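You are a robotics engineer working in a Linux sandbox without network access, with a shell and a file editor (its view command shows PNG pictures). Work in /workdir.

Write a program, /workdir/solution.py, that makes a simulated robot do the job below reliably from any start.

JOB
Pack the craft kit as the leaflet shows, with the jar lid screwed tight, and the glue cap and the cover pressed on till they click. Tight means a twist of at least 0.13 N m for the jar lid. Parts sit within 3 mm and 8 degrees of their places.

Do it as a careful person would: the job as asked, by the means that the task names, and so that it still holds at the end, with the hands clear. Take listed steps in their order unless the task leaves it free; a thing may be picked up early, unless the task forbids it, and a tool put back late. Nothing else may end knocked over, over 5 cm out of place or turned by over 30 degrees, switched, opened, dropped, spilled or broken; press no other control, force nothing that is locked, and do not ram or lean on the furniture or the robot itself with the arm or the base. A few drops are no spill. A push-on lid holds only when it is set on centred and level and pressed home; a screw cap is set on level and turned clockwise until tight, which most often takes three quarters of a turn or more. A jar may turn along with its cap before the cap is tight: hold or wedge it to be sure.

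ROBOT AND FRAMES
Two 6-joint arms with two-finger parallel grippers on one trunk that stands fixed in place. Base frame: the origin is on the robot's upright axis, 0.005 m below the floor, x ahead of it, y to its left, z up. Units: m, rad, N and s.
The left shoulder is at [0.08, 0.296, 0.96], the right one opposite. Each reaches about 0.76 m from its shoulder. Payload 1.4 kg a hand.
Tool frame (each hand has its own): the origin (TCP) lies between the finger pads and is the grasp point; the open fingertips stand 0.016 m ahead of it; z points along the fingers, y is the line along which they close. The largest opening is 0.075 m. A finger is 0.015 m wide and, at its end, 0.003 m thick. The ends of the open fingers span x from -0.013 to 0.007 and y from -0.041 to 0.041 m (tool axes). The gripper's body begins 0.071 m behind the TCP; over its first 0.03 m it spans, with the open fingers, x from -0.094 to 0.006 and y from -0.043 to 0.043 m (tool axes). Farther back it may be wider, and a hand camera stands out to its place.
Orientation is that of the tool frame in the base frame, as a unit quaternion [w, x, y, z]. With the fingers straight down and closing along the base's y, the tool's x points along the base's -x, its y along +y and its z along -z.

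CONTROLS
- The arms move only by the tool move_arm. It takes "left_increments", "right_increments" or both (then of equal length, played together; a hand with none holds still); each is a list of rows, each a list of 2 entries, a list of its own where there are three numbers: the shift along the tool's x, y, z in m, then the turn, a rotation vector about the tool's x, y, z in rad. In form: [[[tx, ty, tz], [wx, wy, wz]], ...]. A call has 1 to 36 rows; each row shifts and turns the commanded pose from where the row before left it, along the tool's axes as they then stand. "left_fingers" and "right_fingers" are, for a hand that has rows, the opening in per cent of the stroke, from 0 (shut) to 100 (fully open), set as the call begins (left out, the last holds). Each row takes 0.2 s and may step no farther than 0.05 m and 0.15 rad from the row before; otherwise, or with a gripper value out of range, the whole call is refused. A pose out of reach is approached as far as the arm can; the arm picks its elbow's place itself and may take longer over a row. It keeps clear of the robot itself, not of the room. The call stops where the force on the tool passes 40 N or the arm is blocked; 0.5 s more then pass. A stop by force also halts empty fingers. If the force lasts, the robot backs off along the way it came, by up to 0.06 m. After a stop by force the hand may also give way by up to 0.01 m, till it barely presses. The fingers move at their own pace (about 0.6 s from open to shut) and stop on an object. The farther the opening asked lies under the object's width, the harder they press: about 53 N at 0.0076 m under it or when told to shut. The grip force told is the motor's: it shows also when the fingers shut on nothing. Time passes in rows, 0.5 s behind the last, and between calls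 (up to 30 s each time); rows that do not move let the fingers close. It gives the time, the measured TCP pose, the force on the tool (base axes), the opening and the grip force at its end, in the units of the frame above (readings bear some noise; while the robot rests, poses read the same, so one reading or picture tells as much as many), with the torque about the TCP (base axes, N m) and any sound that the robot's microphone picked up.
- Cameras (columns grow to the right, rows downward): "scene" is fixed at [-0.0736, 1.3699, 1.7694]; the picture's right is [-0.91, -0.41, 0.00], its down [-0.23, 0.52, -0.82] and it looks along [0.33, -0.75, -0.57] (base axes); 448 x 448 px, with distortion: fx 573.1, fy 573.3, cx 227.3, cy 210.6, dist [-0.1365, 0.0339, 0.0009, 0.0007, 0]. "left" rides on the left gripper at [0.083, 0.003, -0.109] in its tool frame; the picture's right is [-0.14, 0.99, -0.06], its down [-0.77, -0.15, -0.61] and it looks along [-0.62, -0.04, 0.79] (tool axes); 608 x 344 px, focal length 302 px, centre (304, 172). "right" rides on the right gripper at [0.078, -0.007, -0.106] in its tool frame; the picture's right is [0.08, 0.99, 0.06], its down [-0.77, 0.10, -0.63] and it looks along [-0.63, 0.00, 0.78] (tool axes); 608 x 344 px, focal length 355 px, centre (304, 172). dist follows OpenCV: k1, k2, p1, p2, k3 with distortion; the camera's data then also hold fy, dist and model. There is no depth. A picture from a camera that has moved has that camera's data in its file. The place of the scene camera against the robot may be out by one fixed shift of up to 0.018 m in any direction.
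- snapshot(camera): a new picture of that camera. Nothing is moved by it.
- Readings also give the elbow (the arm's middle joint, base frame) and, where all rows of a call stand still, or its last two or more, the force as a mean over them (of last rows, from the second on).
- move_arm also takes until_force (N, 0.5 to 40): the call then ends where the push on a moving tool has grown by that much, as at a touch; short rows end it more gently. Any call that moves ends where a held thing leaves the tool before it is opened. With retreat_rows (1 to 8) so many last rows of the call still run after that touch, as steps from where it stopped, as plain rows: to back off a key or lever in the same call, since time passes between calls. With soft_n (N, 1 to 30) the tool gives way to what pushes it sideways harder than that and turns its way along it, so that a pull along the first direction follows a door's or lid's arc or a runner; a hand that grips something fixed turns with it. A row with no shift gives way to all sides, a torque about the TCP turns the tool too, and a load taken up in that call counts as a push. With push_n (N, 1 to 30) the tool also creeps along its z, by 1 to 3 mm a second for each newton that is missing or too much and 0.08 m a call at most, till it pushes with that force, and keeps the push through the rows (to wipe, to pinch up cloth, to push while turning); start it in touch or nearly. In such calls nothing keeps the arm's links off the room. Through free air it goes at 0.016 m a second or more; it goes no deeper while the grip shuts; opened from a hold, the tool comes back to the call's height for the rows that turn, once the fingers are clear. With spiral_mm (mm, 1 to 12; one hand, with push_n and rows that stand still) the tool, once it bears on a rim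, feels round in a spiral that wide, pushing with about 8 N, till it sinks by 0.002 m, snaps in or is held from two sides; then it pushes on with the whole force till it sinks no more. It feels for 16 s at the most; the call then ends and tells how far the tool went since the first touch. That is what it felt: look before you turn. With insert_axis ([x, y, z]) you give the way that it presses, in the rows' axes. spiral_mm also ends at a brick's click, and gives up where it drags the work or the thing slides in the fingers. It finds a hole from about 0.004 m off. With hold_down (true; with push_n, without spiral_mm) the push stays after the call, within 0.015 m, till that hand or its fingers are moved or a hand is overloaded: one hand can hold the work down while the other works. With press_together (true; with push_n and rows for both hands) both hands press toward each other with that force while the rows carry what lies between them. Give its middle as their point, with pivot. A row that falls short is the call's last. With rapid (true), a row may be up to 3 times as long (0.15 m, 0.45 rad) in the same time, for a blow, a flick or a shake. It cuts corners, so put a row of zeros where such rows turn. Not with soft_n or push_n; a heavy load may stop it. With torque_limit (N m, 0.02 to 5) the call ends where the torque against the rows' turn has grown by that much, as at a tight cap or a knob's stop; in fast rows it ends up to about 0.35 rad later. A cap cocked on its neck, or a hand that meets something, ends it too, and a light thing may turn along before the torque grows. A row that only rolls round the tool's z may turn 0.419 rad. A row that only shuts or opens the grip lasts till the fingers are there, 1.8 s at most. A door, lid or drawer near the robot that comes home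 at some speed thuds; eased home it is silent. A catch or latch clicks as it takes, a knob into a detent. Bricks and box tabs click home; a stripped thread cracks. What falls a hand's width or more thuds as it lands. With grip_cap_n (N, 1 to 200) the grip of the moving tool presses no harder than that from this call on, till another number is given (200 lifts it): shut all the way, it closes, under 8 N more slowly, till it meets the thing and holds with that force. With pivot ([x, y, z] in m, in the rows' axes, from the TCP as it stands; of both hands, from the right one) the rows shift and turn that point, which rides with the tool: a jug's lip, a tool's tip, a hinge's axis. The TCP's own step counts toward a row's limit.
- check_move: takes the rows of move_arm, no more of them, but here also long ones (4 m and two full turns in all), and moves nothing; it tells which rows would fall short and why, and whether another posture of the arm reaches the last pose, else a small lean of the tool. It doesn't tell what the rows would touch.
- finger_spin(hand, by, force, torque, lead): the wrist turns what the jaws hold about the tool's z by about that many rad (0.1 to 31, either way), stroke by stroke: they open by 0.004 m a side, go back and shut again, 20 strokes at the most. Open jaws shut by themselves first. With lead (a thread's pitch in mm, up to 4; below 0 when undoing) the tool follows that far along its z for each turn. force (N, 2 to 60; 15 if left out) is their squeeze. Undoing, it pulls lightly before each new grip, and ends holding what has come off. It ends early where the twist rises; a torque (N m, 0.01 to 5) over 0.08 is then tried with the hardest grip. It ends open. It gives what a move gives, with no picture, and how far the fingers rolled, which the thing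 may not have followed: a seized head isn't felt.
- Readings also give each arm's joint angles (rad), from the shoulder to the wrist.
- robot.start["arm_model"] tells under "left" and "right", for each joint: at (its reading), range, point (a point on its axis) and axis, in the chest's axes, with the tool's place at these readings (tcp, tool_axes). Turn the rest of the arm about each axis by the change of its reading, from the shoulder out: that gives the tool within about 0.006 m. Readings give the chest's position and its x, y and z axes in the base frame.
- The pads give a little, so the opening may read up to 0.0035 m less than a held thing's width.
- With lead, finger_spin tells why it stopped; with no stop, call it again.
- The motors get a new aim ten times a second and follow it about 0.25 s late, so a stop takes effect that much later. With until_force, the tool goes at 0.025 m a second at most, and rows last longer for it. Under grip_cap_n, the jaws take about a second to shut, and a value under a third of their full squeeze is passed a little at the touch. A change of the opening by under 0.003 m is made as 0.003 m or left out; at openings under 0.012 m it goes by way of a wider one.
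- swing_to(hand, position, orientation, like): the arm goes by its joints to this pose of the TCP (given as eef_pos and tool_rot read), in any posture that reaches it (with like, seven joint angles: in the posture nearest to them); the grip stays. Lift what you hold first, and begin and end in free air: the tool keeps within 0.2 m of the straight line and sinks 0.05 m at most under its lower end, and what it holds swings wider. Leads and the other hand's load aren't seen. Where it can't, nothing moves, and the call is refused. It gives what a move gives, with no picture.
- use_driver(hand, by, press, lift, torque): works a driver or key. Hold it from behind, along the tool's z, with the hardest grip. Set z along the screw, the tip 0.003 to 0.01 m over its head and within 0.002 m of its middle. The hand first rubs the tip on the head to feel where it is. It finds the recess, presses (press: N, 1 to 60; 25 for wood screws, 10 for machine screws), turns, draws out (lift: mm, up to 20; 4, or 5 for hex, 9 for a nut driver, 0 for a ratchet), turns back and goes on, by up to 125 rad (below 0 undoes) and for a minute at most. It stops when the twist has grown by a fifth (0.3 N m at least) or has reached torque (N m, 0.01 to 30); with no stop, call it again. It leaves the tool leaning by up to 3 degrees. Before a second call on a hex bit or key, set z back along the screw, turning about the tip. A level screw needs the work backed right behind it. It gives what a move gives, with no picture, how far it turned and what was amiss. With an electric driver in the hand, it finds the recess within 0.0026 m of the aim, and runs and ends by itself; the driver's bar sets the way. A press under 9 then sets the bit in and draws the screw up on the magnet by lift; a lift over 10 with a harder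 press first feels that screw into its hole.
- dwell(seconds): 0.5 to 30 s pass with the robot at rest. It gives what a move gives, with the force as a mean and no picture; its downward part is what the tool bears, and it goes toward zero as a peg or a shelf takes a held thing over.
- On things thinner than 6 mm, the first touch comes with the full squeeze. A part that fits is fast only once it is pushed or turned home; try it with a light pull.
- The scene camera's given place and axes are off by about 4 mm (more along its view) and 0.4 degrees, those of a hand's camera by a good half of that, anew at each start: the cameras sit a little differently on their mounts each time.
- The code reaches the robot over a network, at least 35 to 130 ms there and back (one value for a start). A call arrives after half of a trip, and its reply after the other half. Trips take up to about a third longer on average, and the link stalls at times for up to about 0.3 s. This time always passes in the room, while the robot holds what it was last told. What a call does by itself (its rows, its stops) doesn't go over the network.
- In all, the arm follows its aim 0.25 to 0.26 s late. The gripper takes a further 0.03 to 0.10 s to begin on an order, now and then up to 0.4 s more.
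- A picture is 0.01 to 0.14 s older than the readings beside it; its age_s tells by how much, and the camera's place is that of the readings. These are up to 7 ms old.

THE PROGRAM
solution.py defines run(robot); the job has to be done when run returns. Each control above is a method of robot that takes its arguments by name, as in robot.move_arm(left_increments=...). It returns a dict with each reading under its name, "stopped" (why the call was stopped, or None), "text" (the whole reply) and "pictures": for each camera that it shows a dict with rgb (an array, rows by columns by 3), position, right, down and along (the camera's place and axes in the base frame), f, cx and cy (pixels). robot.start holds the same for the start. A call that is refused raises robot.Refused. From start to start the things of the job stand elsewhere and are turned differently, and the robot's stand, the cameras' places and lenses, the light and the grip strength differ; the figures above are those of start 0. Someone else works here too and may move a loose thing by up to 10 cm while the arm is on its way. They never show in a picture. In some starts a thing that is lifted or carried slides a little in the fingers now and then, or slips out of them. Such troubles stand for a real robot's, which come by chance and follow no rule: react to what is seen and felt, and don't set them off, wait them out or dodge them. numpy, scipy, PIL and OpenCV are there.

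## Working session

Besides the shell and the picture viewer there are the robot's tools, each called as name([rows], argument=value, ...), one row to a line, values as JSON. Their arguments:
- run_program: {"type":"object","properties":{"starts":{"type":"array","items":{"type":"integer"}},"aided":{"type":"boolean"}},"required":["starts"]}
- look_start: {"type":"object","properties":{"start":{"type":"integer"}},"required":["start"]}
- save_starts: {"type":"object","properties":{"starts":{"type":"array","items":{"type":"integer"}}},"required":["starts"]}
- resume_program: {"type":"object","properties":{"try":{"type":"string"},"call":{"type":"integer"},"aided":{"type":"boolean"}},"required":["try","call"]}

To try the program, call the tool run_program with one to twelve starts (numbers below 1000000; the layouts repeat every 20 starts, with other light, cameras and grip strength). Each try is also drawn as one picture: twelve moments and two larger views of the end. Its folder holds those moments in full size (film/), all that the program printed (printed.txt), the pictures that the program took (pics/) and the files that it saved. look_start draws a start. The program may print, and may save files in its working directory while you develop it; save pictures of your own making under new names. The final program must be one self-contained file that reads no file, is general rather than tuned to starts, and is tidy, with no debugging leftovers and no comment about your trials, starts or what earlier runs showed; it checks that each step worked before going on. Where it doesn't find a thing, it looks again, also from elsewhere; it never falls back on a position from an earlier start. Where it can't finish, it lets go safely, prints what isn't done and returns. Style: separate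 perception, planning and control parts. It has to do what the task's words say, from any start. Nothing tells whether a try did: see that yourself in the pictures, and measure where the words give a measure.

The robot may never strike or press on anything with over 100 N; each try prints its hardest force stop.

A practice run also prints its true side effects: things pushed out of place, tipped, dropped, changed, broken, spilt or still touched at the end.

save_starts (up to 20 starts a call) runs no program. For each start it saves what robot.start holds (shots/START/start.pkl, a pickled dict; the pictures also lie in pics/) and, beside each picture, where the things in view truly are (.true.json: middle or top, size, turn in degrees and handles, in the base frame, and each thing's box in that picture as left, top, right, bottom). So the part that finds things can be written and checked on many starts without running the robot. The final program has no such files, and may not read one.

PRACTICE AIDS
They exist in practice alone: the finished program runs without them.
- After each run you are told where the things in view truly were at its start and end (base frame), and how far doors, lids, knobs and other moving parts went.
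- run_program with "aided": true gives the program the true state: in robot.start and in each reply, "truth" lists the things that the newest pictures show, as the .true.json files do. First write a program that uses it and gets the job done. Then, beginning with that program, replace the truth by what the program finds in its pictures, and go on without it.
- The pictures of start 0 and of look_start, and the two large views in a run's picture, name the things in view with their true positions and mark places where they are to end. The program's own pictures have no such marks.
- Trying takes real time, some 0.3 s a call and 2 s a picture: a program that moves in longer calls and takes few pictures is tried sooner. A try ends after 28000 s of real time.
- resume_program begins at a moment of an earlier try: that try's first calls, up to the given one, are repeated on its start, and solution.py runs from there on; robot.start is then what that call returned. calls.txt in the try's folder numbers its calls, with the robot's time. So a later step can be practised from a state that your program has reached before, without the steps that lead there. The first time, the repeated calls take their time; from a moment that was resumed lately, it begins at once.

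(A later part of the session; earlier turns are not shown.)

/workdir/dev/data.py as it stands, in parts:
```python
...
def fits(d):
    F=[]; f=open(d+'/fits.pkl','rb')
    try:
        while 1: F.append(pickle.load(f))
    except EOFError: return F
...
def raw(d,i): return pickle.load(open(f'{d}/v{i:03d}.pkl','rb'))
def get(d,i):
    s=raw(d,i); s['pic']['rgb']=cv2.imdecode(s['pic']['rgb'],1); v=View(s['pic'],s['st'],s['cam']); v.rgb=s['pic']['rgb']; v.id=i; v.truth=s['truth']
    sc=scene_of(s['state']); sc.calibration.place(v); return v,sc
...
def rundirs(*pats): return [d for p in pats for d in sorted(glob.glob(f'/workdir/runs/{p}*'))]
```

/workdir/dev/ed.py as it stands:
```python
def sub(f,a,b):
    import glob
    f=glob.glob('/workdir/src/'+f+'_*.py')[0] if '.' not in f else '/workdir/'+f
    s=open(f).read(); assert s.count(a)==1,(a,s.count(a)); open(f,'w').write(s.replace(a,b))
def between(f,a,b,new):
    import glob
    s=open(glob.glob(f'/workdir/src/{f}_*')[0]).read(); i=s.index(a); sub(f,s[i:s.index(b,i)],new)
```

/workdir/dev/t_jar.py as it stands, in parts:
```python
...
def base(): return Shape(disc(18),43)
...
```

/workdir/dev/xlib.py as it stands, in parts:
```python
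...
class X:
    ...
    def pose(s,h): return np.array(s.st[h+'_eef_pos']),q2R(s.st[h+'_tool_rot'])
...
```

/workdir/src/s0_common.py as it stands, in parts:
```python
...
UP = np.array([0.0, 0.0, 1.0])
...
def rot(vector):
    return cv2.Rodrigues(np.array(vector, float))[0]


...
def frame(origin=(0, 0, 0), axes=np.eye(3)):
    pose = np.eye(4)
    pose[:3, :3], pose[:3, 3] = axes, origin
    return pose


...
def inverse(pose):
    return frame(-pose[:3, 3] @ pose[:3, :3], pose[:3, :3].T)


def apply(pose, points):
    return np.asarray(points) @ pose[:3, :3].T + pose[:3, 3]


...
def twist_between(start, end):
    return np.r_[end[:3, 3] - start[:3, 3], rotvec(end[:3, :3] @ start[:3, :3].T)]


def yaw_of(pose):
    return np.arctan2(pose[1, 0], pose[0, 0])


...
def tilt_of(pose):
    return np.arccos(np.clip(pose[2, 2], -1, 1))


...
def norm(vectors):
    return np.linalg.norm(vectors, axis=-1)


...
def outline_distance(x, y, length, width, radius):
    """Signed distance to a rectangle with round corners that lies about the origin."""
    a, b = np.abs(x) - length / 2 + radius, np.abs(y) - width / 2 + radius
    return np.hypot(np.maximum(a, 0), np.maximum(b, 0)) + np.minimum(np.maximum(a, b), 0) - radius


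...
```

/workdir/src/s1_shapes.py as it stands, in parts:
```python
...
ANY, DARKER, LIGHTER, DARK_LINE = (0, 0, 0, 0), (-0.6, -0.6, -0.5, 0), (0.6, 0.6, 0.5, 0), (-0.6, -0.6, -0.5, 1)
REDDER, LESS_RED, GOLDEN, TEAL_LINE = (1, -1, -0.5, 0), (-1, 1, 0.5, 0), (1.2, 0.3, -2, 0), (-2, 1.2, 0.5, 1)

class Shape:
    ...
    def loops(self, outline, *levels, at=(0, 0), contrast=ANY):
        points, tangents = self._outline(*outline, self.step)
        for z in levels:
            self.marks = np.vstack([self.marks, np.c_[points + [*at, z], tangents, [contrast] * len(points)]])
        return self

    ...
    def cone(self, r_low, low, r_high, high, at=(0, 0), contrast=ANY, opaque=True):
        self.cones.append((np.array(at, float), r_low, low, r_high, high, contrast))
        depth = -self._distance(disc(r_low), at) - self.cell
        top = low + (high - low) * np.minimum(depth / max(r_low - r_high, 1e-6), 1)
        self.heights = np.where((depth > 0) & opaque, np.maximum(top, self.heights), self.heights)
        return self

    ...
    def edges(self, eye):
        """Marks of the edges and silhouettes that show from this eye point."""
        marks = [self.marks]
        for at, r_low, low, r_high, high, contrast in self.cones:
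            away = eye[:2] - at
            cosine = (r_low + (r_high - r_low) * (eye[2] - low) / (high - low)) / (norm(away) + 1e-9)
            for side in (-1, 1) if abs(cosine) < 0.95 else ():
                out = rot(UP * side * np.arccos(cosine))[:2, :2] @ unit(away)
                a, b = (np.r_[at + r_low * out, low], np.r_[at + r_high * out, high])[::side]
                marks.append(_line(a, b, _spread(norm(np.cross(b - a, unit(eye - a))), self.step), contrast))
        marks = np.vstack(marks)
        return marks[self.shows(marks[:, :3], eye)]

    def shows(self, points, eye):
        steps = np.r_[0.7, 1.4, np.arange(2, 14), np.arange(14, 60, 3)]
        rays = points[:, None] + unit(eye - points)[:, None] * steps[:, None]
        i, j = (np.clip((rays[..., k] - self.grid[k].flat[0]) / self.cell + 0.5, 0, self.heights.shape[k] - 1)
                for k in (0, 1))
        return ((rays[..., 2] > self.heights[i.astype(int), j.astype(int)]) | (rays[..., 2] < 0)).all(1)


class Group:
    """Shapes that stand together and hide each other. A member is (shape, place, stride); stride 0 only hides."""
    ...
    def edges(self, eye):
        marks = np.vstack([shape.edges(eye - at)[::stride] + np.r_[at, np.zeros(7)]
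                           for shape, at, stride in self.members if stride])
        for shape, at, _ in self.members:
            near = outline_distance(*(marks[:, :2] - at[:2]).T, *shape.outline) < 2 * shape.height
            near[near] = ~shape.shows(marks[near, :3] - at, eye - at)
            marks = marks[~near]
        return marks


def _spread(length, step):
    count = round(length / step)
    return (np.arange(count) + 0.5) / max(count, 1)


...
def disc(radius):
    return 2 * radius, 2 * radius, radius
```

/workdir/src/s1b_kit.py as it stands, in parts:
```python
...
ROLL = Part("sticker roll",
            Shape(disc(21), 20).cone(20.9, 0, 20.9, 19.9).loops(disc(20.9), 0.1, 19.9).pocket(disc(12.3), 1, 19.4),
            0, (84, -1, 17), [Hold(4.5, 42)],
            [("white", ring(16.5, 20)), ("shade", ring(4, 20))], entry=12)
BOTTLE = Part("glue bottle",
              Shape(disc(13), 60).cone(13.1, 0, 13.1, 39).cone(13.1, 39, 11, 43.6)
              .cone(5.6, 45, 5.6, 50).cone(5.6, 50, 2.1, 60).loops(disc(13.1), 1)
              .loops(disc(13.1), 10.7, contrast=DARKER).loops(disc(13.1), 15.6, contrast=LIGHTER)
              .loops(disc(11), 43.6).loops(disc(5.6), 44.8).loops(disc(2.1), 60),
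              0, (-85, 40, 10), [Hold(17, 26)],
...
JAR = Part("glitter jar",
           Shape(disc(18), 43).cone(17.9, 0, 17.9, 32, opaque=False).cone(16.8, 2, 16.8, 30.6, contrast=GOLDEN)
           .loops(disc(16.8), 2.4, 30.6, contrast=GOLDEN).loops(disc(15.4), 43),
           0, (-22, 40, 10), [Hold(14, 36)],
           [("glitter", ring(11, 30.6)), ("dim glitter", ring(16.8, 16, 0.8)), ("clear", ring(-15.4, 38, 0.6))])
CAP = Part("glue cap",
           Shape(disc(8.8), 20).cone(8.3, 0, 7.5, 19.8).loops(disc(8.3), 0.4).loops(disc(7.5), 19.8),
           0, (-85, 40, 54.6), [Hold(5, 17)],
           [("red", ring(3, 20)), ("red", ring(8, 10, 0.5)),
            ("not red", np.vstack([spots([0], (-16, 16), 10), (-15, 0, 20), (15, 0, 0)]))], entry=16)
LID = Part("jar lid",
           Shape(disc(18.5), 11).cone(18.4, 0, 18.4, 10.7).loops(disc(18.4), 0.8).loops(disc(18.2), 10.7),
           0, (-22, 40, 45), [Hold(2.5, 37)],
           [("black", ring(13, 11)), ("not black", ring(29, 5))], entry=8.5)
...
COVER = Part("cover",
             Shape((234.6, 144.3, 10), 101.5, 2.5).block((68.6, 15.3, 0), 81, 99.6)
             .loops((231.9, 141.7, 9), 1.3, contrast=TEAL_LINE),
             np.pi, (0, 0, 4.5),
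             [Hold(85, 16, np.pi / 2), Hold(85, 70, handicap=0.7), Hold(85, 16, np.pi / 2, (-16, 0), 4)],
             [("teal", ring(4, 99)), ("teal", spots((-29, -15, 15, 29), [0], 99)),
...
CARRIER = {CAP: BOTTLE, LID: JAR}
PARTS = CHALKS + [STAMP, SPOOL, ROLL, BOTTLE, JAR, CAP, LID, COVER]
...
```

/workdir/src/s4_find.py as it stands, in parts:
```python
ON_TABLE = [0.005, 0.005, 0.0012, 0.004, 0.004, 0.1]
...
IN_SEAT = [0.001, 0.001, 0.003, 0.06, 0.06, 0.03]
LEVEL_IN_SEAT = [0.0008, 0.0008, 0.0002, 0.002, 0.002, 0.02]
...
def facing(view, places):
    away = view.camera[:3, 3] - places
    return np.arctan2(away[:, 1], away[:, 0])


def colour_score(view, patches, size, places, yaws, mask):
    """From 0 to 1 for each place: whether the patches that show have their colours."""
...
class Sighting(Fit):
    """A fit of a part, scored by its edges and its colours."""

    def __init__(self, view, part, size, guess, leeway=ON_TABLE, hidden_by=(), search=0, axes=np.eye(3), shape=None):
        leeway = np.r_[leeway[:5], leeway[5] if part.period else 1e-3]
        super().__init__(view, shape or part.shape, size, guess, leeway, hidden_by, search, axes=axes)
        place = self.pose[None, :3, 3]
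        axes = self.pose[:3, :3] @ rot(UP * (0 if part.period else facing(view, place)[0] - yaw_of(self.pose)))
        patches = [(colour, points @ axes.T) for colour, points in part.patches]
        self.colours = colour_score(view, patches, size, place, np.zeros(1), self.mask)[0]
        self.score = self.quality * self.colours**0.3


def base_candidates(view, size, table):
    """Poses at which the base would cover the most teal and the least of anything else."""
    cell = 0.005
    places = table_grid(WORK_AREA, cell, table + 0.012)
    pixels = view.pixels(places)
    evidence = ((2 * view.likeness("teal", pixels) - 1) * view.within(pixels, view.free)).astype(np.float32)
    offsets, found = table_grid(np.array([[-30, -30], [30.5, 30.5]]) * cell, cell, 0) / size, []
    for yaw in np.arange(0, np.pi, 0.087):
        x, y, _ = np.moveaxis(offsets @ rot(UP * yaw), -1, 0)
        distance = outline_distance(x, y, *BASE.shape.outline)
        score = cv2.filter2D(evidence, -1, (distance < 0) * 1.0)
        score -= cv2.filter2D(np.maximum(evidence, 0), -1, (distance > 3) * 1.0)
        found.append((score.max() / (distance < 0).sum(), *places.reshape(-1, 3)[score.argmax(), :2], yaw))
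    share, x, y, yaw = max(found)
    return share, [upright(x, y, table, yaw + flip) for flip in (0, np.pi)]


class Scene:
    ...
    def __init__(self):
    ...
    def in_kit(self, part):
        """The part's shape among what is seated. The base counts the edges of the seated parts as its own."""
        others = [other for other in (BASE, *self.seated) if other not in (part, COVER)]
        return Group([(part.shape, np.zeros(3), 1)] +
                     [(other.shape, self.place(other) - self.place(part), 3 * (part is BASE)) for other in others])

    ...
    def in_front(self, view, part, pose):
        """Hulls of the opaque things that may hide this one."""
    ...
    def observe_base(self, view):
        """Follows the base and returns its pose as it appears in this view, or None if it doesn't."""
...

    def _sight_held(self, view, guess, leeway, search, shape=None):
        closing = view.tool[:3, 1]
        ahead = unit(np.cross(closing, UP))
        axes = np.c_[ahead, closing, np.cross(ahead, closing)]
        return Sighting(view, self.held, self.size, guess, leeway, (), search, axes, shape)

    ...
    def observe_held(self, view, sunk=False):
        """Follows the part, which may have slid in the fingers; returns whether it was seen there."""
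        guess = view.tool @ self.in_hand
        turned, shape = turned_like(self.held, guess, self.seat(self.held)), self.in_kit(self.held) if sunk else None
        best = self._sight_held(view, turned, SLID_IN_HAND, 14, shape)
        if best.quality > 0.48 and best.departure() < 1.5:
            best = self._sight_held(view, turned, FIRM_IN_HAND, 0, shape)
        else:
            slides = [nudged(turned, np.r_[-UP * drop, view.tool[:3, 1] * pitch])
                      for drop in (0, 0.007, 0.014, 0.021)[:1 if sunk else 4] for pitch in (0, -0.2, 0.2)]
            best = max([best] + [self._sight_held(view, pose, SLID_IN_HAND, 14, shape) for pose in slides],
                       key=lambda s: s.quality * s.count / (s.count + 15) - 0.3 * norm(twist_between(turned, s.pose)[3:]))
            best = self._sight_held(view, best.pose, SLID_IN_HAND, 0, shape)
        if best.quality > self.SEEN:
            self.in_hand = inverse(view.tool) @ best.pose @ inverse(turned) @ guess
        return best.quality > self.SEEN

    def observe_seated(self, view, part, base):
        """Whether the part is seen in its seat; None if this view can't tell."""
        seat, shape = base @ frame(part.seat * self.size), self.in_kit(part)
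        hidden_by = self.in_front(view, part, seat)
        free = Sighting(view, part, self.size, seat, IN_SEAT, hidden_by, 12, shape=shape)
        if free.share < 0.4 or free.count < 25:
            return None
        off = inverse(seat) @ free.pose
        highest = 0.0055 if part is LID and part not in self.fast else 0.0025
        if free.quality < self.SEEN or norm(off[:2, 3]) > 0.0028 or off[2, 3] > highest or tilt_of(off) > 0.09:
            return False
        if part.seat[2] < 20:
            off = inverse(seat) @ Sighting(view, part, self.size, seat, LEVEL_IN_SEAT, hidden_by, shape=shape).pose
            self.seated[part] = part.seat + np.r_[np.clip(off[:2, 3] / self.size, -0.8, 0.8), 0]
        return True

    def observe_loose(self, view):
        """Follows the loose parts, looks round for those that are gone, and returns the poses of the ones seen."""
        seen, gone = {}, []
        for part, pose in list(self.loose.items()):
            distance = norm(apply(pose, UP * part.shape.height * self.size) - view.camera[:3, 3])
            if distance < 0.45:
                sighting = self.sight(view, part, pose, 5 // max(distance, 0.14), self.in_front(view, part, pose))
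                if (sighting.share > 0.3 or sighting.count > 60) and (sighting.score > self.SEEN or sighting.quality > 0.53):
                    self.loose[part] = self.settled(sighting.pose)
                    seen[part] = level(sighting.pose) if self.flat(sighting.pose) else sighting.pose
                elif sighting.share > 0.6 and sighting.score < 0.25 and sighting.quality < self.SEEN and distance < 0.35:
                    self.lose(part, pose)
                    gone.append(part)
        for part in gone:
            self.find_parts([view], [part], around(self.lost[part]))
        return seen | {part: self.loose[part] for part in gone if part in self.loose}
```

```bash
cd /workdir/dev && python - <<'EOF'
from ed import *
sub('s1','GOLDEN, TEAL_LINE = (1, -1, -0.5, 0), (-1, 1, 0.5, 0), (1.2, 0.3, -2, 0),','GOLDEN, TEAL_LINE = (1, -1, -0.5, 0), (-1, 1, 0.5, 0), (0.5, 0, -2, 0),')
sub('s1b',""".cone(16.8, 2, 16.8, 30.6, contrast=GOLDEN)
           .loops(disc(16.8), 2.4, 30.6, contrast=GOLDEN).loops(disc(15.4), 43),""",""".cone(16.8, 2, 16.8, 30, contrast=GOLDEN)
           .loops(disc(17.8), 0).loops(disc(16.8), 1.9, 30, contrast=GOLDEN).loops(disc(15.4), 42.3),""")
EOF
cat > t_seat.py <<'EOF'
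# observe_seated on full and on empty seats
from data import *
import sys
np.set_printoptions(suppress=True,precision=2,linewidth=200)
R=collections.defaultdict(list)
for d in rundirs(*sys.argv[1:]):
    B={f[0]:f for f in fits(d) if f[1]=='base'}
    for i in list(B)[::3]:
        if raw(d,i)['state']['held']: continue
        v,sc=get(d,i); base=sc.observe_base(v)
        if base is None or COVER in sc.seated: continue
        for p in PARTS[:-1]:
            if p in CARRIER.values() and p in sc.seated and {BOTTLE:CAP,JAR:LID}[p] in sc.seated: continue
            if p in CARRIER and CARRIER[p] not in sc.seated: continue
            was=dict(sc.seated); r=sc.observe_seated(v,p,base); sc.seated=was
            if r is None: continue
            seat=base@frame(p.seat*sc.size); s=Sighting(v,p,sc.size,seat,IN_SEAT,sc.in_front(v,p,seat),12,shape=sc.in_kit(p))
            R[p.name.split()[-1],p in was].append((r,s.quality,s.colours,s.score))
pickle.dump(R,open(f'/tmp/seat{sys.argv[1]}.pkl','wb'))
for k in sorted(R):
    r=np.array(R[k],float); print(k,len(r),'yes %.2f'%r[:,0].mean(),'q',np.percentile(r[:,1],[0,10,50,90,100]),'c',np.percentile(r[:,2],[0,10,50,90,100]),'s',np.percentile(r[:,3],[0,10,50,90,100]))
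EOF
(python t_seat.py 025 > /tmp/a.txt &  python t_seat.py 024 > /tmp/b.txt; wait); cat /tmp/a.txt /tmp/b.txt
```

```text
('bottle', False) 14 yes 0.00 q [0.25 0.27 0.34 0.37 0.48] c [0.   0.   0.   0.01 0.02] s [0.01 0.01 0.03 0.1  0.11]
('bottle', True) 7 yes 0.71 q [0.61 0.61 0.68 0.75 0.75] c [0.14 0.17 0.36 0.61 0.77] s [0.38 0.42 0.48 0.57 0.63]
('cap', False) 7 yes 0.14 q [0.44 0.46 0.51 0.55 0.57] c [0. 0. 0. 0. 0.] s [0.04 0.05 0.05 0.06 0.07]
('cap', True) 27 yes 0.96 q [0.56 0.58 0.76 0.82 0.85] c [0.02 0.57 0.89 0.96 0.96] s [0.19 0.53 0.7  0.78 0.79]
('chalk', False) 42 yes 0.62 q [0.46 0.56 0.61 0.67 0.71] c [0.   0.   0.   0.02 0.09] s [0.01 0.02 0.08 0.19 0.31]
('chalk', True) 175 yes 0.94 q [0.59 0.73 0.78 0.84 0.9 ] c [0.   0.34 0.72 0.92 0.97] s [0.05 0.55 0.68 0.8  0.84]
('jar', False) 17 yes 0.12 q [0.23 0.27 0.32 0.43 0.47] c [0.   0.   0.   0.01 0.02] s [0.   0.01 0.02 0.1  0.15]
('jar', True) 3 yes 0.67 q [0.35 0.36 0.42 0.48 0.49] c [0. 0. 0. 0. 0.] s [0.01 0.01 0.03 0.08 0.1 ]
('lid', False) 3 yes 0.67 q [0.59 0.62 0.77 0.78 0.79] c [0.05 0.16 0.6  0.75 0.79] s [0.24 0.32 0.67 0.71 0.72]
('lid', True) 28 yes 1.00 q [0.68 0.73 0.78 0.8  0.83] c [0.52 0.61 0.79 0.96 0.96] s [0.63 0.67 0.72 0.77 0.78]
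('roll', False) 20 yes 0.00 q [0.2  0.22 0.25 0.29 0.31] c [0.   0.   0.   0.   0.01] s [0.01 0.01 0.01 0.02 0.06]
('roll', True) 22 yes 1.00 q [0.72 0.75 0.83 0.86 0.88] c [0.01 0.01 0.03 0.37 0.46] s [0.18 0.21 0.29 0.58 0.66]
('spool', False) 14 yes 0.00 q [0.1  0.15 0.18 0.26 0.29] c [0.   0.   0.01 0.01 0.01] s [0.02 0.02 0.04 0.05 0.05]
('spool', True) 34 yes 1.00 q [0.6  0.63 0.68 0.72 0.75] c [0.25 0.26 0.69 0.96 0.97] s [0.45 0.46 0.62 0.7  0.72]
('stamp', False) 18 yes 0.00 q [0.19 0.23 0.28 0.37 0.38] c [0.   0.   0.   0.02 0.26] s [0.01 0.01 0.02 0.06 0.15]
('stamp', True) 27 yes 1.00 q [0.6  0.74 0.81 0.88 0.89] c [0.08 0.53 0.92 0.97 0.98] s [0.38 0.59 0.78 0.87 0.88]
('bottle', False) 22 yes 0.05 q [0.28 0.31 0.35 0.43 0.52] c [0.   0.   0.   0.02 0.07] s [0.01 0.01 0.04 0.11 0.2 ]
('bottle', True) 6 yes 1.00 q [0.72 0.72 0.75 0.76 0.76] c [0.08 0.1  0.29 0.5  0.68] s [0.35 0.38 0.51 0.58 0.64]
('cap', False) 4 yes 0.00 q [0.36 0.38 0.44 0.47 0.49] c [0. 0. 0. 0. 0.] s [0.04 0.04 0.04 0.06 0.07]
('cap', True) 25 yes 1.00 q [0.62 0.68 0.75 0.81 0.87] c [0.4  0.56 0.87 0.96 0.96] s [0.61 0.66 0.68 0.75 0.83]
('chalk', False) 63 yes 0.54 q [0.44 0.57 0.63 0.69 0.76] c [0.   0.   0.   0.02 0.12] s [0.01 0.02 0.07 0.18 0.35]
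('chalk', True) 144 yes 0.97 q [0.58 0.71 0.79 0.85 0.9 ] c [0.01 0.2  0.75 0.95 0.97] s [0.14 0.48 0.71 0.8  0.86]
('jar', False) 18 yes 0.00 q [0.21 0.24 0.27 0.36 0.48] c [0.   0.   0.   0.   0.14] s [0.   0.   0.02 0.06 0.18]
('jar', True) 1 yes 1.00 q [0.62 0.62 0.62 0.62 0.62] c [0.91 0.91 0.91 0.91 0.91] s [0.6 0.6 0.6 0.6 0.6]
('lid', False) 1 yes 1.00 q [0.49 0.49 0.49 0.49 0.49] c [0.08 0.08 0.08 0.08 0.08] s [0.23 0.23 0.23 0.23 0.23]
('lid', True) 28 yes 0.96 q [0.66 0.71 0.76 0.81 0.88] c [0.34 0.42 0.77 0.92 0.94] s [0.54 0.57 0.69 0.79 0.83]
('roll', False) 27 yes 0.00 q [0.2  0.22 0.29 0.32 0.4 ] c [0.   0.   0.   0.   0.02] s [0.01 0.01 0.02 0.04 0.07]
('roll', True) 30 yes 1.00 q [0.74 0.76 0.83 0.89 0.95] c [0.01 0.01 0.25 0.59 0.94] s [0.2  0.21 0.54 0.65 0.73]
('spool', False) 16 yes 0.00 q [0.13 0.16 0.19 0.24 0.4 ] c [0.   0.   0.01 0.01 0.02] s [0.01 0.03 0.05 0.06 0.09]
('spool', True) 39 yes 1.00 q [0.61 0.63 0.68 0.71 0.74] c [0.26 0.36 0.74 0.91 0.97] s [0.45 0.47 0.63 0.66 0.7 ]
('stamp', False) 25 yes 0.04 q [0.2  0.24 0.31 0.4  0.53] c [0.   0.   0.   0.   0.02] s [0.01 0.01 0.02 0.04 0.07]
('stamp', True) 23 yes 1.00 q [0.49 0.72 0.78 0.85 0.9 ] c [0.27 0.47 0.95 0.99 0.99] s [0.33 0.61 0.76 0.84 0.89]
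```

```bash
cd /workdir/dev && python - <<'EOF'
from ed import *
between('s1',"        for shape, at, _ in self.members:\n            near","\n\ndef _spread",'''        return marks[self.shows(marks[:, :3], eye)]

    def shows(self, points, eye):
        shows = np.ones(len(points), bool)
        for shape, at, _ in self.members:
            near = shows & (outline_distance(*(points[:, :2] - at[:2]).T, *shape.outline) < 2 * shape.height)
            shows[near] = shape.shows(points[near] - at, eye - at)
        return shows
''')
between('s4',"    def __init__(self, view, part, size, guess, leeway=ON_TABLE","\n\ndef base_candidates",'''    def __init__(self, view, part, size, guess, leeway=ON_TABLE, hidden_by=(), search=0, axes=np.eye(3), group=None):
        leeway = np.r_[leeway[:5], leeway[5] if part.period else 1e-3]
        super().__init__(view, group or part.shape, size, guess, leeway, hidden_by, search, axes=axes)
        place, eye = self.pose[None, :3, 3], apply(inverse(self.pose), view.camera[:3, 3]) / size
        turn = rot(UP * (0 if part.period else facing(view, place)[0] - yaw_of(self.pose)))
        neighbours = Group(group.members[1:] if group else [])
        patches = [(colour, points[neighbours.shows(points @ turn.T, eye)] @ (self.pose[:3, :3] @ turn).T)
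                   for colour, points in part.patches]
        self.colours = colour_score(view, patches, size, place, np.zeros(1), self.mask)[0]
        self.score = self.quality * self.colours**0.3
''')
s=open('/workdir/src/s4_find.py').read()
s=s.replace('def _sight_held(self, view, guess, leeway, search, shape=None)','def _sight_held(self, view, guess, leeway, search, group=None)').replace('search, axes, shape)','search, axes, group)').replace('turned, shape = turned_like','turned, group = turned_like').replace(', 14, shape)',', 14, group)').replace(', 0, shape)',', 0, group)').replace('seat, shape = base @','seat, group = base @').replace('shape=shape','group=group')
open('/workdir/src/s4_find.py','w').write(s)
sub('dev/t_seat.py','shape=sc','group=sc')
sub('dev/t_jar.py','shape=sc','group=sc')
sub('dev/t_seat.py',"append((r,s.quality,s.colours,s.score))","append((r,s.quality,s.colours,s.score))\n            if (p in was)!=(r and s.score>.25) and p is not ROLL: print(d[-12:],i,p.name,p in was,r,np.array([s.quality,s.colours,s.share,s.count]),twist_between(seat,s.pose)*([1000]*3+[57]*3))")
EOF
(python t_seat.py 025 > /tmp/a.txt &  python t_seat.py 024 > /tmp/b.txt; wait); cat /tmp/a.txt /tmp/b.txt | grep -vE "'(spool|stamp|cap)'"
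```

```text
025_start101 148 grey chalk True False [ 0.59  0.    0.55 81.  ] [ 0.68  0.19  7.51 -3.34 -0.47 -0.41]
025_start101 172 glitter jar True True [  0.42   0.     1.   228.  ] [-0.37 -0.95 -1.76 -0.22  0.51 -0.  ]
025_start101 172 jar lid False True [  0.77   0.79   1.   120.  ] [-0.06 -0.62  2.32  2.31 -1.04  0.  ]
025_start104 139 orange chalk True False [  0.7    0.47   1.   221.  ] [-1.16  0.63  0.41 -0.09  5.74 -0.11]
025_start104 139 glue bottle True False [  0.61   0.45   1.   171.  ] [-0.1   0.21  4.82  0.26 -0.77 -0.  ]
025_start104 174 orange chalk True False [  0.7   0.5   1.  221. ] [-1.17  0.55  0.34 -0.04  6.02 -0.17]
025_start104 174 glue bottle True False [  0.62   0.51   1.   171.  ] [-0.05  0.24  4.95  0.21 -0.66  0.  ]
025_start105 121 grey chalk True False [  0.71   0.82   1.   183.  ] [-1.2  -0.96  0.95 -1.26  7.49  0.23]
025_start105 125 grey chalk True False [  0.75   0.94   0.78 169.  ] [-1.03 -1.27  1.15 -1.48  7.62  0.36]
025_start105 125 glitter jar True False [  0.35   0.     1.   221.  ] [ 0.01 -0.15 -3.38  3.91  0.67  0.  ]
025_start105 125 jar lid False True [  0.79   0.6    1.   120.  ] [ 0.23 -0.61  3.58  0.36 -0.24  0.  ]
025_start105 147 glue cap True True [ 0.58  0.02  0.47 36.  ] [  2.27  -0.49 -12.91   3.56  -1.23  -0.01]
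025_start108 19 pink chalk False True [ 0.64  0.09  0.47 75.  ] [-0.9   1.87 -6.21 -1.49 -3.95 -0.31]
025_start108 60 grey chalk True False [  0.69   0.47   0.97 207.  ] [-1.07  1.24  0.3   2.06  5.55  0.09]
025_start108 85 grey chalk True True [  0.73   0.02   1.   160.  ] [ 0.62  0.12 -0.24  0.2   0.49  0.33]
025_start108 117 glitter jar True True [ 0.49  0.09  0.66 79.  ] [0.43 0.99 0.11 0.2  1.24 0.  ]
025_start108 127 orange chalk True False [  0.7    0.56   1.   200.  ] [-1.31  0.33  0.97  3.11  5.34  0.14]
025_start108 130 orange chalk True False [  0.7    0.52   1.   200.  ] [-1.14  0.31  0.89  3.07  4.51  0.3 ]
025_start108 133 orange chalk True False [  0.7    0.52   1.   200.  ] [-1.25  0.29  1.    3.16  4.31  0.18]
025_start108 136 orange chalk True False [  0.71   0.53   1.   200.  ] [-1.2   0.46  0.92  3.07  4.26  0.12]
025_start108 139 pink chalk True False [  0.8    0.25   0.64 143.  ] [ 0.65 -0.19 -0.23  3.44  7.18 -0.07]
025_start109 168 glue cap True False [ 0.8   0.56  0.53 29.  ] [-0.14  0.75  4.94 -2.82  0.23 -0.  ]
('bottle', False) 14 yes 0.00 q [0.25 0.27 0.34 0.37 0.48] c [0.   0.   0.   0.01 0.02] s [0.01 0.01 0.03 0.1  0.11]
('bottle', True) 7 yes 0.71 q [0.61 0.61 0.68 0.75 0.75] c [0.14 0.17 0.36 0.61 0.77] s [0.38 0.42 0.48 0.57 0.63]
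('chalk', False) 42 yes 0.62 q [0.46 0.56 0.61 0.67 0.71] c [0.   0.   0.   0.02 0.09] s [0.01 0.02 0.08 0.19 0.31]
('chalk', True) 175 yes 0.94 q [0.59 0.73 0.78 0.84 0.9 ] c [0.   0.39 0.78 0.95 0.97] s [0.05 0.57 0.7  0.81 0.88]
('jar', False) 17 yes 0.12 q [0.23 0.27 0.32 0.43 0.47] c [0.   0.   0.   0.01 0.02] s [0.   0.01 0.02 0.1  0.15]
('jar', True) 3 yes 0.67 q [0.35 0.36 0.42 0.48 0.49] c [0.   0.   0.   0.07 0.09] s [0.01 0.01 0.03 0.2  0.24]
('lid', False) 3 yes 0.67 q [0.59 0.62 0.77 0.78 0.79] c [0.05 0.16 0.6  0.75 0.79] s [0.24 0.32 0.67 0.71 0.72]
('lid', True) 28 yes 1.00 q [0.68 0.73 0.78 0.8  0.83] c [0.52 0.61 0.79 0.96 0.96] s [0.63 0.67 0.72 0.77 0.78]
('roll', False) 20 yes 0.00 q [0.2  0.22 0.25 0.29 0.31] c [0.   0.   0.   0.   0.01] s [0.01 0.01 0.01 0.02 0.06]
('roll', True) 22 yes 1.00 q [0.72 0.75 0.83 0.86 0.88] c [0.01 0.01 0.03 0.37 0.46] s [0.18 0.21 0.29 0.58 0.66]
024_start100 86 pink chalk True False [ 0.78  0.95  0.4  92.  ] [ 1.22 -0.01  1.83 -4.66 -2.65  1.33]
024_start102 55 orange chalk True False [  0.73   0.87   0.74 162.  ] [ 0.07 -0.52  0.58 -5.54  0.99  0.22]
024_start107 162 pink chalk True True [  0.58   0.02   1.   146.  ] [ 0.29 -0.28 -0.14  0.22  0.03  0.78]
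024_start107 172 grey chalk True True [  0.67   0.01   1.   189.  ] [-0.4   0.82  0.43  2.24 -1.52  0.41]
024_start107 175 grey chalk True True [  0.67   0.01   1.   190.  ] [-0.48  0.78  0.62  2.26 -1.55  0.15]
024_start107 178 grey chalk True True [  0.67   0.01   1.   190.  ] [-0.47  0.87  0.68  2.25 -1.5   0.23]
024_start107 181 grey chalk True True [  0.68   0.01   1.   188.  ] [-0.31  0.89  0.41  2.39 -1.25  0.14]
024_start107 184 grey chalk True True [  0.67   0.01   1.   190.  ] [-0.39  1.03  0.61  2.7  -1.5   0.09]
024_start107 198 yellow chalk True False [  0.73   0.89   1.   232.  ] [-0.44 -1.5   2.89 -6.75  0.88  0.28]
024_start107 198 jar lid True False [  0.77   0.94   1.   109.  ] [-0.25 -0.14  3.42  9.87 -5.54 -0.  ]
024_start114 23 orange chalk False True [ 0.63  0.05  0.41 68.  ] [-1.02  0.09 -7.81 -2.86 -1.17  0.69]
024_start114 65 yellow chalk True False [  0.75   0.93   0.81 185.  ] [ 0.08 -0.95  0.47 -5.37  0.02  0.4 ]
024_start118 68 grey chalk False True [  0.66   0.12   0.92 201.  ] [ 0.14 -1.43 -7.18 -1.44 -2.99  0.06]
('bottle', False) 22 yes 0.05 q [0.28 0.31 0.35 0.43 0.52] c [0.   0.   0.   0.02 0.07] s [0.01 0.01 0.04 0.11 0.2 ]
('bottle', True) 6 yes 1.00 q [0.72 0.72 0.75 0.76 0.76] c [0.08 0.1  0.29 0.5  0.68] s [0.35 0.38 0.51 0.58 0.64]
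('chalk', False) 63 yes 0.54 q [0.44 0.57 0.63 0.69 0.76] c [0.   0.   0.   0.02 0.12] s [0.01 0.02 0.07 0.18 0.35]
('chalk', True) 144 yes 0.97 q [0.58 0.71 0.79 0.85 0.9 ] c [0.01 0.24 0.78 0.96 0.97] s [0.15 0.49 0.72 0.81 0.86]
('jar', False) 18 yes 0.00 q [0.21 0.24 0.27 0.36 0.48] c [0.   0.   0.   0.   0.14] s [0.   0.   0.02 0.06 0.18]
('jar', True) 1 yes 1.00 q [0.62 0.62 0.62 0.62 0.62] c [0.91 0.91 0.91 0.91 0.91] s [0.6 0.6 0.6 0.6 0.6]
('lid', False) 1 yes 1.00 q [0.49 0.49 0.49 0.49 0.49] c [0.08 0.08 0.08 0.08 0.08] s [0.23 0.23 0.23 0.23 0.23]
('lid', True) 28 yes 0.96 q [0.66 0.71 0.76 0.81 0.88] c [0.34 0.42 0.77 0.92 0.94] s [0.54 0.57 0.69 0.79 0.83]
('roll', False) 27 yes 0.00 q [0.2  0.22 0.29 0.32 0.4 ] c [0.   0.   0.   0.   0.02] s [0.01 0.01 0.02 0.04 0.07]
('roll', True) 30 yes 1.00 q [0.74 0.76 0.83 0.89 0.95] c [0.01 0.01 0.25 0.59 0.94] s [0.2  0.21 0.54 0.65 0.73]
```

```bash
cd /workdir/dev && python - <<'EOF'
from ed import *
between('s4',"        off = inverse(seat) @ free.pose\n","\n    def observe_loose",'''        flush, off = Sighting(view, part, self.size, seat, LEVEL_IN_SEAT, hidden_by, group=group), inverse(seat) @ free.pose
        highest = 0.0055 if part is LID and part not in self.fast else 0.0025
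        askew = norm(off[:2, 3]) > 0.0028 or not -0.0035 < off[2, 3] < highest or tilt_of(off) > 0.09
        best = flush if askew else free
        if best.quality < max(free.quality - 0.05, self.SEEN) or best.score < (0.14 if best.quality > 0.65 else 0.22):
            return False
        if part.seat[2] < 20:
            off = inverse(seat) @ flush.pose
            self.seated[part] = part.seat + np.r_[np.clip(off[:2, 3] / self.size, -0.8, 0.8), 0]
        return True
''')
sub('dev/t_seat.py',"if (p in was)!=(r and s.score>.25) and p is not ROLL: print(","f=Sighting(v,p,sc.size,seat,LEVEL_IN_SEAT,sc.in_front(v,p,seat),group=sc.in_kit(p))\n            if (p in was)!=r: print('%.2f %.2f'%(f.quality,f.score),")
EOF
(python t_seat.py 025 > /tmp/a.txt &  python t_seat.py 024 > /tmp/b.txt; wait); cat /tmp/a.txt /tmp/b.txt | cut -c1-130 | sed 's/ q \[.*//'; ./ctx 025_start101 1120,1200 lid; ./ctx 025_start105 805,850 lid
```

```text
0.51 0.09 025_start101 148 grey chalk True False [ 0.59  0.    0.55 81.  ] [ 0.68  0.19  7.51 -3.34 -0.47 -0.41]
0.38 0.02 025_start101 172 glitter jar True False [  0.42   0.     1.   228.  ] [-0.37 -0.95 -1.76 -0.22  0.51 -0.  ]
0.64 0.60 025_start101 172 jar lid False True [  0.77   0.79   1.   120.  ] [-0.06 -0.62  2.32  2.31 -1.04  0.  ]
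0.55 0.44 025_start104 139 glue bottle True False [  0.61   0.45   1.   171.  ] [-0.1   0.21  4.82  0.26 -0.77 -0.  ]
0.56 0.46 025_start104 174 glue bottle True False [  0.62   0.51   1.   171.  ] [-0.05  0.24  4.95  0.21 -0.66  0.  ]
0.65 0.62 025_start105 121 grey chalk True False [  0.71   0.82   1.   183.  ] [-1.2  -0.96  0.95 -1.26  7.49  0.23]
0.32 0.01 025_start105 125 glitter jar True False [  0.35   0.     1.   221.  ] [ 0.01 -0.15 -3.38  3.91  0.67  0.  ]
0.55 0.47 025_start105 125 jar lid False True [  0.79   0.6    1.   120.  ] [ 0.23 -0.61  3.58  0.36 -0.24  0.  ]
0.00 0.00 025_start105 147 glue cap True False [ 0.58  0.02  0.47 36.  ] [  2.27  -0.49 -12.91   3.56  -1.23  -0.01]
0.64 0.51 025_start108 60 grey chalk True False [  0.69   0.47   0.97 207.  ] [-1.07  1.24  0.3   2.06  5.55  0.09]
0.62 0.61 025_start108 133 orange chalk True False [  0.7    0.52   1.   200.  ] [-1.25  0.29  1.    3.16  4.31  0.18]
0.54 0.45 025_start109 168 glue cap True False [ 0.8   0.56  0.53 29.  ] [-0.14  0.75  4.94 -2.82  0.23 -0.  ]
('bottle', False) 14 yes 0.00
('bottle', True) 7 yes 0.71
('cap', False) 7 yes 0.00
('cap', True) 27 yes 0.93
('chalk', False) 42 yes 0.00
('chalk', True) 175 yes 0.98
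('jar', False) 17 yes 0.00
('jar', True) 3 yes 0.33
('lid', False) 3 yes 0.67
('lid', True) 28 yes 1.00
('roll', False) 20 yes 0.00
('roll', True) 22 yes 1.00
('spool', False) 14 yes 0.00
('spool', True) 34 yes 1.00
('stamp', False) 18 yes 0.00
('stamp', True) 27 yes 1.00
0.63 0.60 024_start102 55 orange chalk True False [  0.73   0.87   0.74 162.  ] [ 0.07 -0.52  0.58 -5.54  0.99  0.22]
0.58 0.18 024_start107 162 pink chalk True False [  0.58   0.02   1.   146.  ] [ 0.29 -0.28 -0.14  0.22  0.03  0.78]
0.67 0.65 024_start107 198 jar lid True False [  0.77   0.94   1.   109.  ] [-0.25 -0.14  3.42  9.87 -5.54 -0.  ]
0.69 0.67 024_start114 65 yellow chalk True False [  0.75   0.93   0.81 185.  ] [ 0.08 -0.95  0.47 -5.37  0.02  0.4 ]
('bottle', False) 22 yes 0.00
('bottle', True) 6 yes 1.00
('cap', False) 4 yes 0.00
('cap', True) 25 yes 1.00
('chalk', False) 63 yes 0.00
('chalk', True) 144 yes 0.98
('jar', False) 18 yes 0.00
('jar', True) 1 yes 1.00
('lid', False) 1 yes 0.00
('lid', True) 28 yes 0.96
('roll', False) 27 yes 0.00
('roll', True) 30 yes 1.00
('spool', False) 16 yes 0.00
('spool', True) 39 yes 1.00
('stamp', False) 25 yes 0.00
('stamp', True) 23 yes 1.00
 #496 move r n7 t695.8 [403.3 5.1 819.1] F [ 0.7 0.4 -2.5] Mz -0.04 o 0.0442 
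 fit 162 jar lid q0.81 c0.86 sh1.00 n118 [ 0. 0.2 4.1 1.9 -0.9 -0. ]
 DONE jar lid TRUE [-0.2 0.2] z[ 3.4 14.4] tilt0 yaw-27.0
MOVE @497 jar lid screw right lean0 w37 cost-2.0 [401. 10.] [401. 10.] cpu79
 #498 move r n12 t699.4 [406.7 6.8 815.1] F [ 4.6 3.3 -0.9] Mz -0.06 o 0.05 
 #500 move r n2 t700.8 [405.3 8.9 809.6] F [-0.1 -1. 1.3] Mz 0.06 o 0.05 
 #502 move r n8 t703.4 [405.3 8.5 793.2] F [-0.6 0.7 1.7] Mz 0.01 o 0.05 uf 
 #503 move r n3 t705.4 [406.1 8. 792.7] F [2.3 3.1 2.6] Mz 0.04 o 0.0343 {'grip_cap_n': 25} 
 #504 move r n5 t707.0 [405.4 7.8 791.4] F [2.1 2.5 8.7] Mz 0.02 o 0.0343 
 #505 move r n5 t708.5 [405.3 7.1 790.9] F [ 3.3 3.9 12.5] Mz -0.06 o 0.0343 
 #506 move r n24 t718.3 [401.2 8.6 790. ] F [ 4.4 0.5 12.1] Mz 0.02 o 0.0343 {'torque_limit': 0.05} 
 #507 move r n5 t719.9 [401.2 9.7 791.5] F [-4.5 -3.7 1.7] Mz 0.0 o 0.0343 
 #508 move r n2 t721.5 [401.3 9.6 791.8] F [1.6 1.3 0. ] Mz -0.02 o 0.0503 
 #509 move r n7 t723.5 [399.8 10.3 809.6] F [ 0.1 -0.8 -1.3] Mz -0.03 o 0.0503 
 fit 165 jar lid q0.80 c0.90 sh1.00 n119 [-0.9 0.1 2.5 0.8 -0.9 0. ]
 DONE jar lid TRUE [-0.2 0.2] z[ 3.4 13.4] tilt0 yaw-146.0 2.1 0 False
MOVE @510 jar lid screw right lean0 w37 cost-2.0 [400. 10.1] [400. 10.1] cpu80
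 #511 move r n21 t728.8 [405.6 7.9 816.9] F [ 0.6 -0.6 0.8] Mz -0.02 o 0.0503 
 #513 move r n2 t730.2 [404.4 8. 806.7] F [1.7 1.1 0.3] Mz 0.01 o 0.0503 
 #515 move r n7 t732.6 [405. 7.8 793.8] F [-3.2 -3.6 -0.7] Mz -0.01 o 0.0503 uf 
 #516 move r n3 t734.6 [405.6 7.8 792.8] F [-2. -2.9 -0.6] Mz 0.02 o 0.0343 {'grip_cap_n': 25} 
 #517 move r n5 t736.2 [404.8 8.2 791.1] F [-2.8 -2.9 4.7] Mz -0.01 o 0.0343 
 #518 move r n5 t737.8 [405.2 7. 790.1] F [ 2.5 3.4 12.8] Mz -0.05 o 0.034 
 !#519 move r n24 t740.9 [404.2 5.8 791.5] F [3.4 3.1 3.7] Mz -0.09 o 0.0343 {'torque_limit': 0.05} stopped in row 7 (right hand):
 torque stopped in row 7 (right hand): the torque grew by the amount asked; the commanded pose is now the measured one
 #520 move r n13 t744.1 [407.8 8.2 791.8] F [-1.4 -2.7 -0.4] Mz -0.04 o 0.034 
 fit 168 jar lid q0.75 c0.08 sh0.57 n69 [ 2. -2. 3.9 0. 0. -0. ]
 fit 168 jar lid q0.75 c0.08 sh0.57 n69 [ 0.1 -0. 0.1 0. 0. -0. ]
SETBACK the lid sits cocked
 #522 move r n7 t746.2 [408.8 7.3 819.1] F [ 2. 1.6 -1.6] Mz -0.03 o 0.034 
 #523 move r n8 t748.5 [405.1 7.4 812.8] F [ 1.8 2.1 -0.1] Mz 0.05 o 0.034 
 fit 169 jar lid q0.79 c0.06 sh0.58 n70 [-0.4 0.7 -1.1 1.5 0.5 -0. ]
 fit 169 jar lid q0.75 c0.06 sh0.57 n69 [-0.1 0. -0.2 0. 0. -0. ]
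 #525 move r n7 t750.9 [406.5 7.8 797.7] F [-2.8 -2.1 3.8] Mz 0.02 o 0.034 uf 
 #526 move r n2 t751.9 [405.6 7.5 796.3] F [0.4 2.5 7.1] Mz 0.03 o 0.0343 uf 
 #527 move r n7 t753.9 [406.5 2.9 791.1] F [-3.3 -1.6 13. ] Mz 0.0 o 0.034 
 #528 move r n5 t755.5 [407.6 2.6 792.6] F [2.9 2.4 5.2] Mz 0.01 o 0.034 
 #529 move r n5 t757.0 [408.1 2.4 792.9] F [-1.5 -1.2 2.9] Mz -0.01 o 0.034 
 #530 move r n2 t758.2 [409.9 5.4 790.9] F [1.5 1.3 0.5] Mz -0.01 o 0.05 
 #531 move r n7 t760.3 [410.8 7.8 813.9] F [ 0.3 0.6 -1.6] Mz 0.0 o 0.05 
 fit 170 jar lid q0.80 c0.56 sh1.00 n119 [-0.2 0.3 3.7 1.8 0.8 0. ]
MOVE @532 jar lid seat right lean0 w37 cost0.0 [399.8 10.5] [399.5 10.1] cpu82
 #533 move r n12 t763.7 [402.1 6.2 818.3] F [-2.9 -2.7 -0.8] Mz -0.01 o 0.05 
 fit 171 jar lid q0.76 c0.88 sh1.00 n118 [ 1.6 -1. -0.4 0.3 -1.8 -0. ]
 #535 move r n2 t765.2 [404.2 5.1 809.9] F [ 5. 3.9 -1.1] Mz 0.01 o 0.05 
 fit 172 jar lid q0.78 c0.79 sh1.00 n121 [ 0.1 0.9 0. -0. -0.1 0. ]
 #537 move r n7 t767.7 [404. 7.2 796.4] F [-3.6 -3.8 0. ] Mz 0.04 o 0.05 uf 
 #538 move r n3 t769.7 [405.3 7.4 795.9] F [4.2 4.3 3.5] Mz 0.0 o 0.034 {'grip_cap_n': 25} 
 fit 173 jar lid q0.79 c0.32 sh0.62 n75 [-0.4 -0.1 -1.1 -0. -0. 0. ]
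 fit 173 jar lid q0.79 c0.32 sh0.62 n75 [ 0. 0. -0. -0. -0. 0.]
 #540 move r n2 t771.5 [405.5 7.7 796.4] F [-0.1 -0.2 0. ] Mz -0.01 o 0.05 
 #541 move r n3 t772.7 [402.6 6. 794.3] F [1.1 1.4 1.6] Mz -0.02 o 0.05 uf 
 #352 move r n2 t509.9 [428.6 -70.3 801.9] F [ 4.5 2.9 -1. ] Mz -0.04 o 0.0345 uf 
 #353 move r n2 t510.8 [430.8 -67.6 803.5] F [ 2.3 1.5 -0.2] Mz -0.03 o 0.0345 uf 
 #354 move r n2 t511.8 [430.5 -68.5 803.4] F [4.2 2.9 0.1] Mz -0.03 o 0.0345 uf 
 fit 118 jar lid q0.72 c0.34 sh0.61 n73 [-1.1 -0.6 1.6 -1.6 2.4 -0. ]
 fit 118 jar lid q0.70 c0.37 sh0.60 n73 [-0.1 -0. 0.1 0. 0. 0. ]
 gauge [ 0.1 0.3 10.8 0.2 0.1 -0. ] TRUE [ 0.7 -0.3] z[10.9 21.9] tilt1 yaw165.0
 #356 move r n7 t514.1 [431. -67.6 798.7] F [0.5 0.9 4.6] Mz 0.02 o 0.0345 
 fit 119 jar lid q0.71 c0.38 sh0.61 n73 [-0.3 -0.2 0.5 -0.3 1. -0. ]
 fit 119 jar lid q0.72 c0.39 sh0.60 n73 [-0. -0. 0. 0. -0. 0.]
 gaugeS [ 1.2 1. 7.5 0.2 -0. -0. ] TRUE [-0.3 -0. ] z[ 7.9 18.9] tilt0 yaw165.0
 #358 move r n2 t515.6 [430.6 -67.8 798.2] F [0.3 0.3 1.5] Mz 0.03 o 0.0445 
 #359 move r n7 t517.5 [430.9 -68. 818. ] F [ 0.3 0.6 -0.8] Mz -0.01 o 0.0445 
 fit 120 jar lid q0.75 c0.83 sh1.00 n120 [ 0. -0.1 3.5 0.9 -1.3 0. ]
 DONE jar lid TRUE [ 0.7 -0.3] z[ 3.9 14.9] tilt0 yaw166.0
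MOVE @360 jar lid screw right lean0 w37 cost-2.0 [429.2 -62.7] [429.2 -62.7] cpu71
 #361 move r n12 t520.9 [431.1 -70.1 815.1] F [ 3.4 3. -1. ] Mz 0.01 o 0.0505 
 #363 move r n2 t522.2 [431.4 -69.6 808.2] F [0.6 0.4 1.3] Mz -0.01 o 0.0505 
 #365 move r n8 t524.7 [430.7 -68.8 792.3] F [-0.3 0.4 1.2] Mz 0.04 o 0.0505 uf 
 #366 move r n3 t526.5 [430.8 -68.3 790. ] F [0.1 0.2 0.3] Mz 0.01 o 0.0347 {'grip_cap_n': 25} 
 #367 move r n5 t528.0 [430.5 -68.8 788.7] F [-2.2 -1.4 4. ] Mz 0.01 o 0.0347 
 #368 move r n5 t529.6 [430. -68.9 787.7] F [ 1.4 2.5 13.1] Mz 0.02 o 0.0347 
 !#369 move r n24 t536.8 [431.6 -65.5 791. ] F [-3.2 -1.5 0.8] Mz -0.03 o 0.0347 {'torque_limit': 0.05} stopped in row 19 (right h
 torque stopped in row 19 (right hand): the torque grew by the amount asked; the commanded pose is now the measured one
 #370 move r n26 t542.5 [431.2 -68.9 788.7] F [4.1 3.1 3.5] Mz -0.05 o 0.0347 
 fit 123 jar lid q0.71 c0.11 sh0.59 n71 [-0.2 0.2 4.1 0. -0. -0. ]
 fit 123 jar lid q0.70 c0.11 sh0.59 n71 [ 0. -0. 0.1 0. -0.1 -0. ]
SETBACK the lid sits cocked
 #372 move r n7 t544.6 [431.8 -68.6 816.4] F [ 1.8 1.5 -1.3] Mz 0.01 o 0.0347 
 #373 move r n8 t546.8 [431.4 -69.2 811.6] F [-3.3 -1.6 0. ] Mz 0.03 o 0.0347 
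```

```bash
cd /workdir/runs && for d in 023* 024* 025*; do echo "$d: $(grep -E "DONE jar lid|torque_limit|cocked" $d/log.txt | sed -E 's/.*torque_limit.: ([0-9.]+)\} stopped in row ([0-9]+).*/\1!\2/; s/.*torque_limit.: ([0-9.]+)\}.*/\1/; s/.*z\[ *([-0-9.]+) +([0-9.]+) *\] tilt([0-9]+) yaw([-0-9]+)\.[0-9]*(.*)/(z\2 y\4\5)/; s/ False//; s/SETBACK the lid sits //' | tr '\n' ' ')"; done
```

```text
023_start100: 
023_start103: 
023_start107: 
023_start114: 
023_start118: 
024_start100: (z14.3 y112) 0.05 (z13.3 y-8 2.1 0) 0.05 (z12.3 y232 4.2 0) 0.05 (z11.3 y112 6.3 0) 0.05!10 0.175!4 (z10.3 y52 7.3 1 True) 
024_start102: (z14.1 y237) 0.05 (z13.1 y118 2.1 0) 0.05 (z12.1 y-2 4.2 0) 0.05 (z11.1 y238 6.3 0) 0.05 (z10.1 y119 8.4 0) 0.05!4 0.175!6 (z10.1 y92 8.8 1 True) 
024_start103: 
024_start107: (z16.1 y-212) 0.05 (z15.1 y28 2.1 0) 0.05!12 0.175 (z14.1 y-92 4.2 1) 0.05 (z13.1 y-211 6.3 1) 0.05 (z12.1 y30 8.3 1) 0.05!9 0.165!6 (z11.1 y-31 9.4 2 True) 
024_start114: (z14.8 y36) 0.05 (z13.8 y-84 2.1 0) 0.05 (z12.8 y156 4.2 0) 0.05 (z11.8 y35 6.3 0) 0.05!6 0.175 (z11.8 y-80 8.3 1) 0.05!5 0.165!3 (z11.8 y-99 8.7 2 True) 
024_start118: (z14.9 y-84) 0.05 (z13.9 y156 2.1 0) 0.05 (z12.9 y36 4.2 0) 0.05 (z11.9 y-83 6.3 0) 0.05!15 0.175 (z10.9 y162 8.3 1) 0.05!4 0.165!3 (z10.9 y147 8.5 2 True) 
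025_start101: (z14.4 y-27) 0.05 (z13.4 y-146 2.1 0) 0.05!7 cocked (z13.4 y-146) 0.05 (z12.4 y-265 2.1 0) 0.05 (z11.4 y-25 4.2 0) 0.05!11 0.175!6 (z11.4 y-94 5.4 1 True) 
025_start104: 
025_start105: (z14.9 y166) 0.05!19 cocked (z13.9 y166) 0.05 (z12.9 y47 2.1 0) 0.05 (z11.9 y288 4.2 0) 0.05 (z11.9 y168 6.3 0) 0.05!7 0.175!7 (z10.9 y116 7.2 1 True) 
025_start108: (z15.2 y-292) 0.05 (z14.2 y-53 2.1 0) 0.05 (z13.2 y-173 4.2 0) 0.05 (z12.2 y-293 6.3 0) 0.05!14 0.175!4 (z11.2 y-8 7.6 1 True) 
025_start109: (z13.9 y-31) 0.05 (z12.9 y209 2.1 0) 0.05 (z11.9 y89 4.2 0) 0.05 (z11.9 y-32 6.3 0) 0.05!14 0.175!13 (z10.9 y212 8.3 1 True) 
025_start110: (z14.5 y126) 0.05 (z13.5 y6 2.1 0) 0.05 (z12.5 y246 4.2 0) 0.05 (z11.5 y126 6.3 0) 0.05 (z10.5 y6 8.3 0) 0.05!10 0.175!4 (z10.5 y-53 9.4 1 True) 
```

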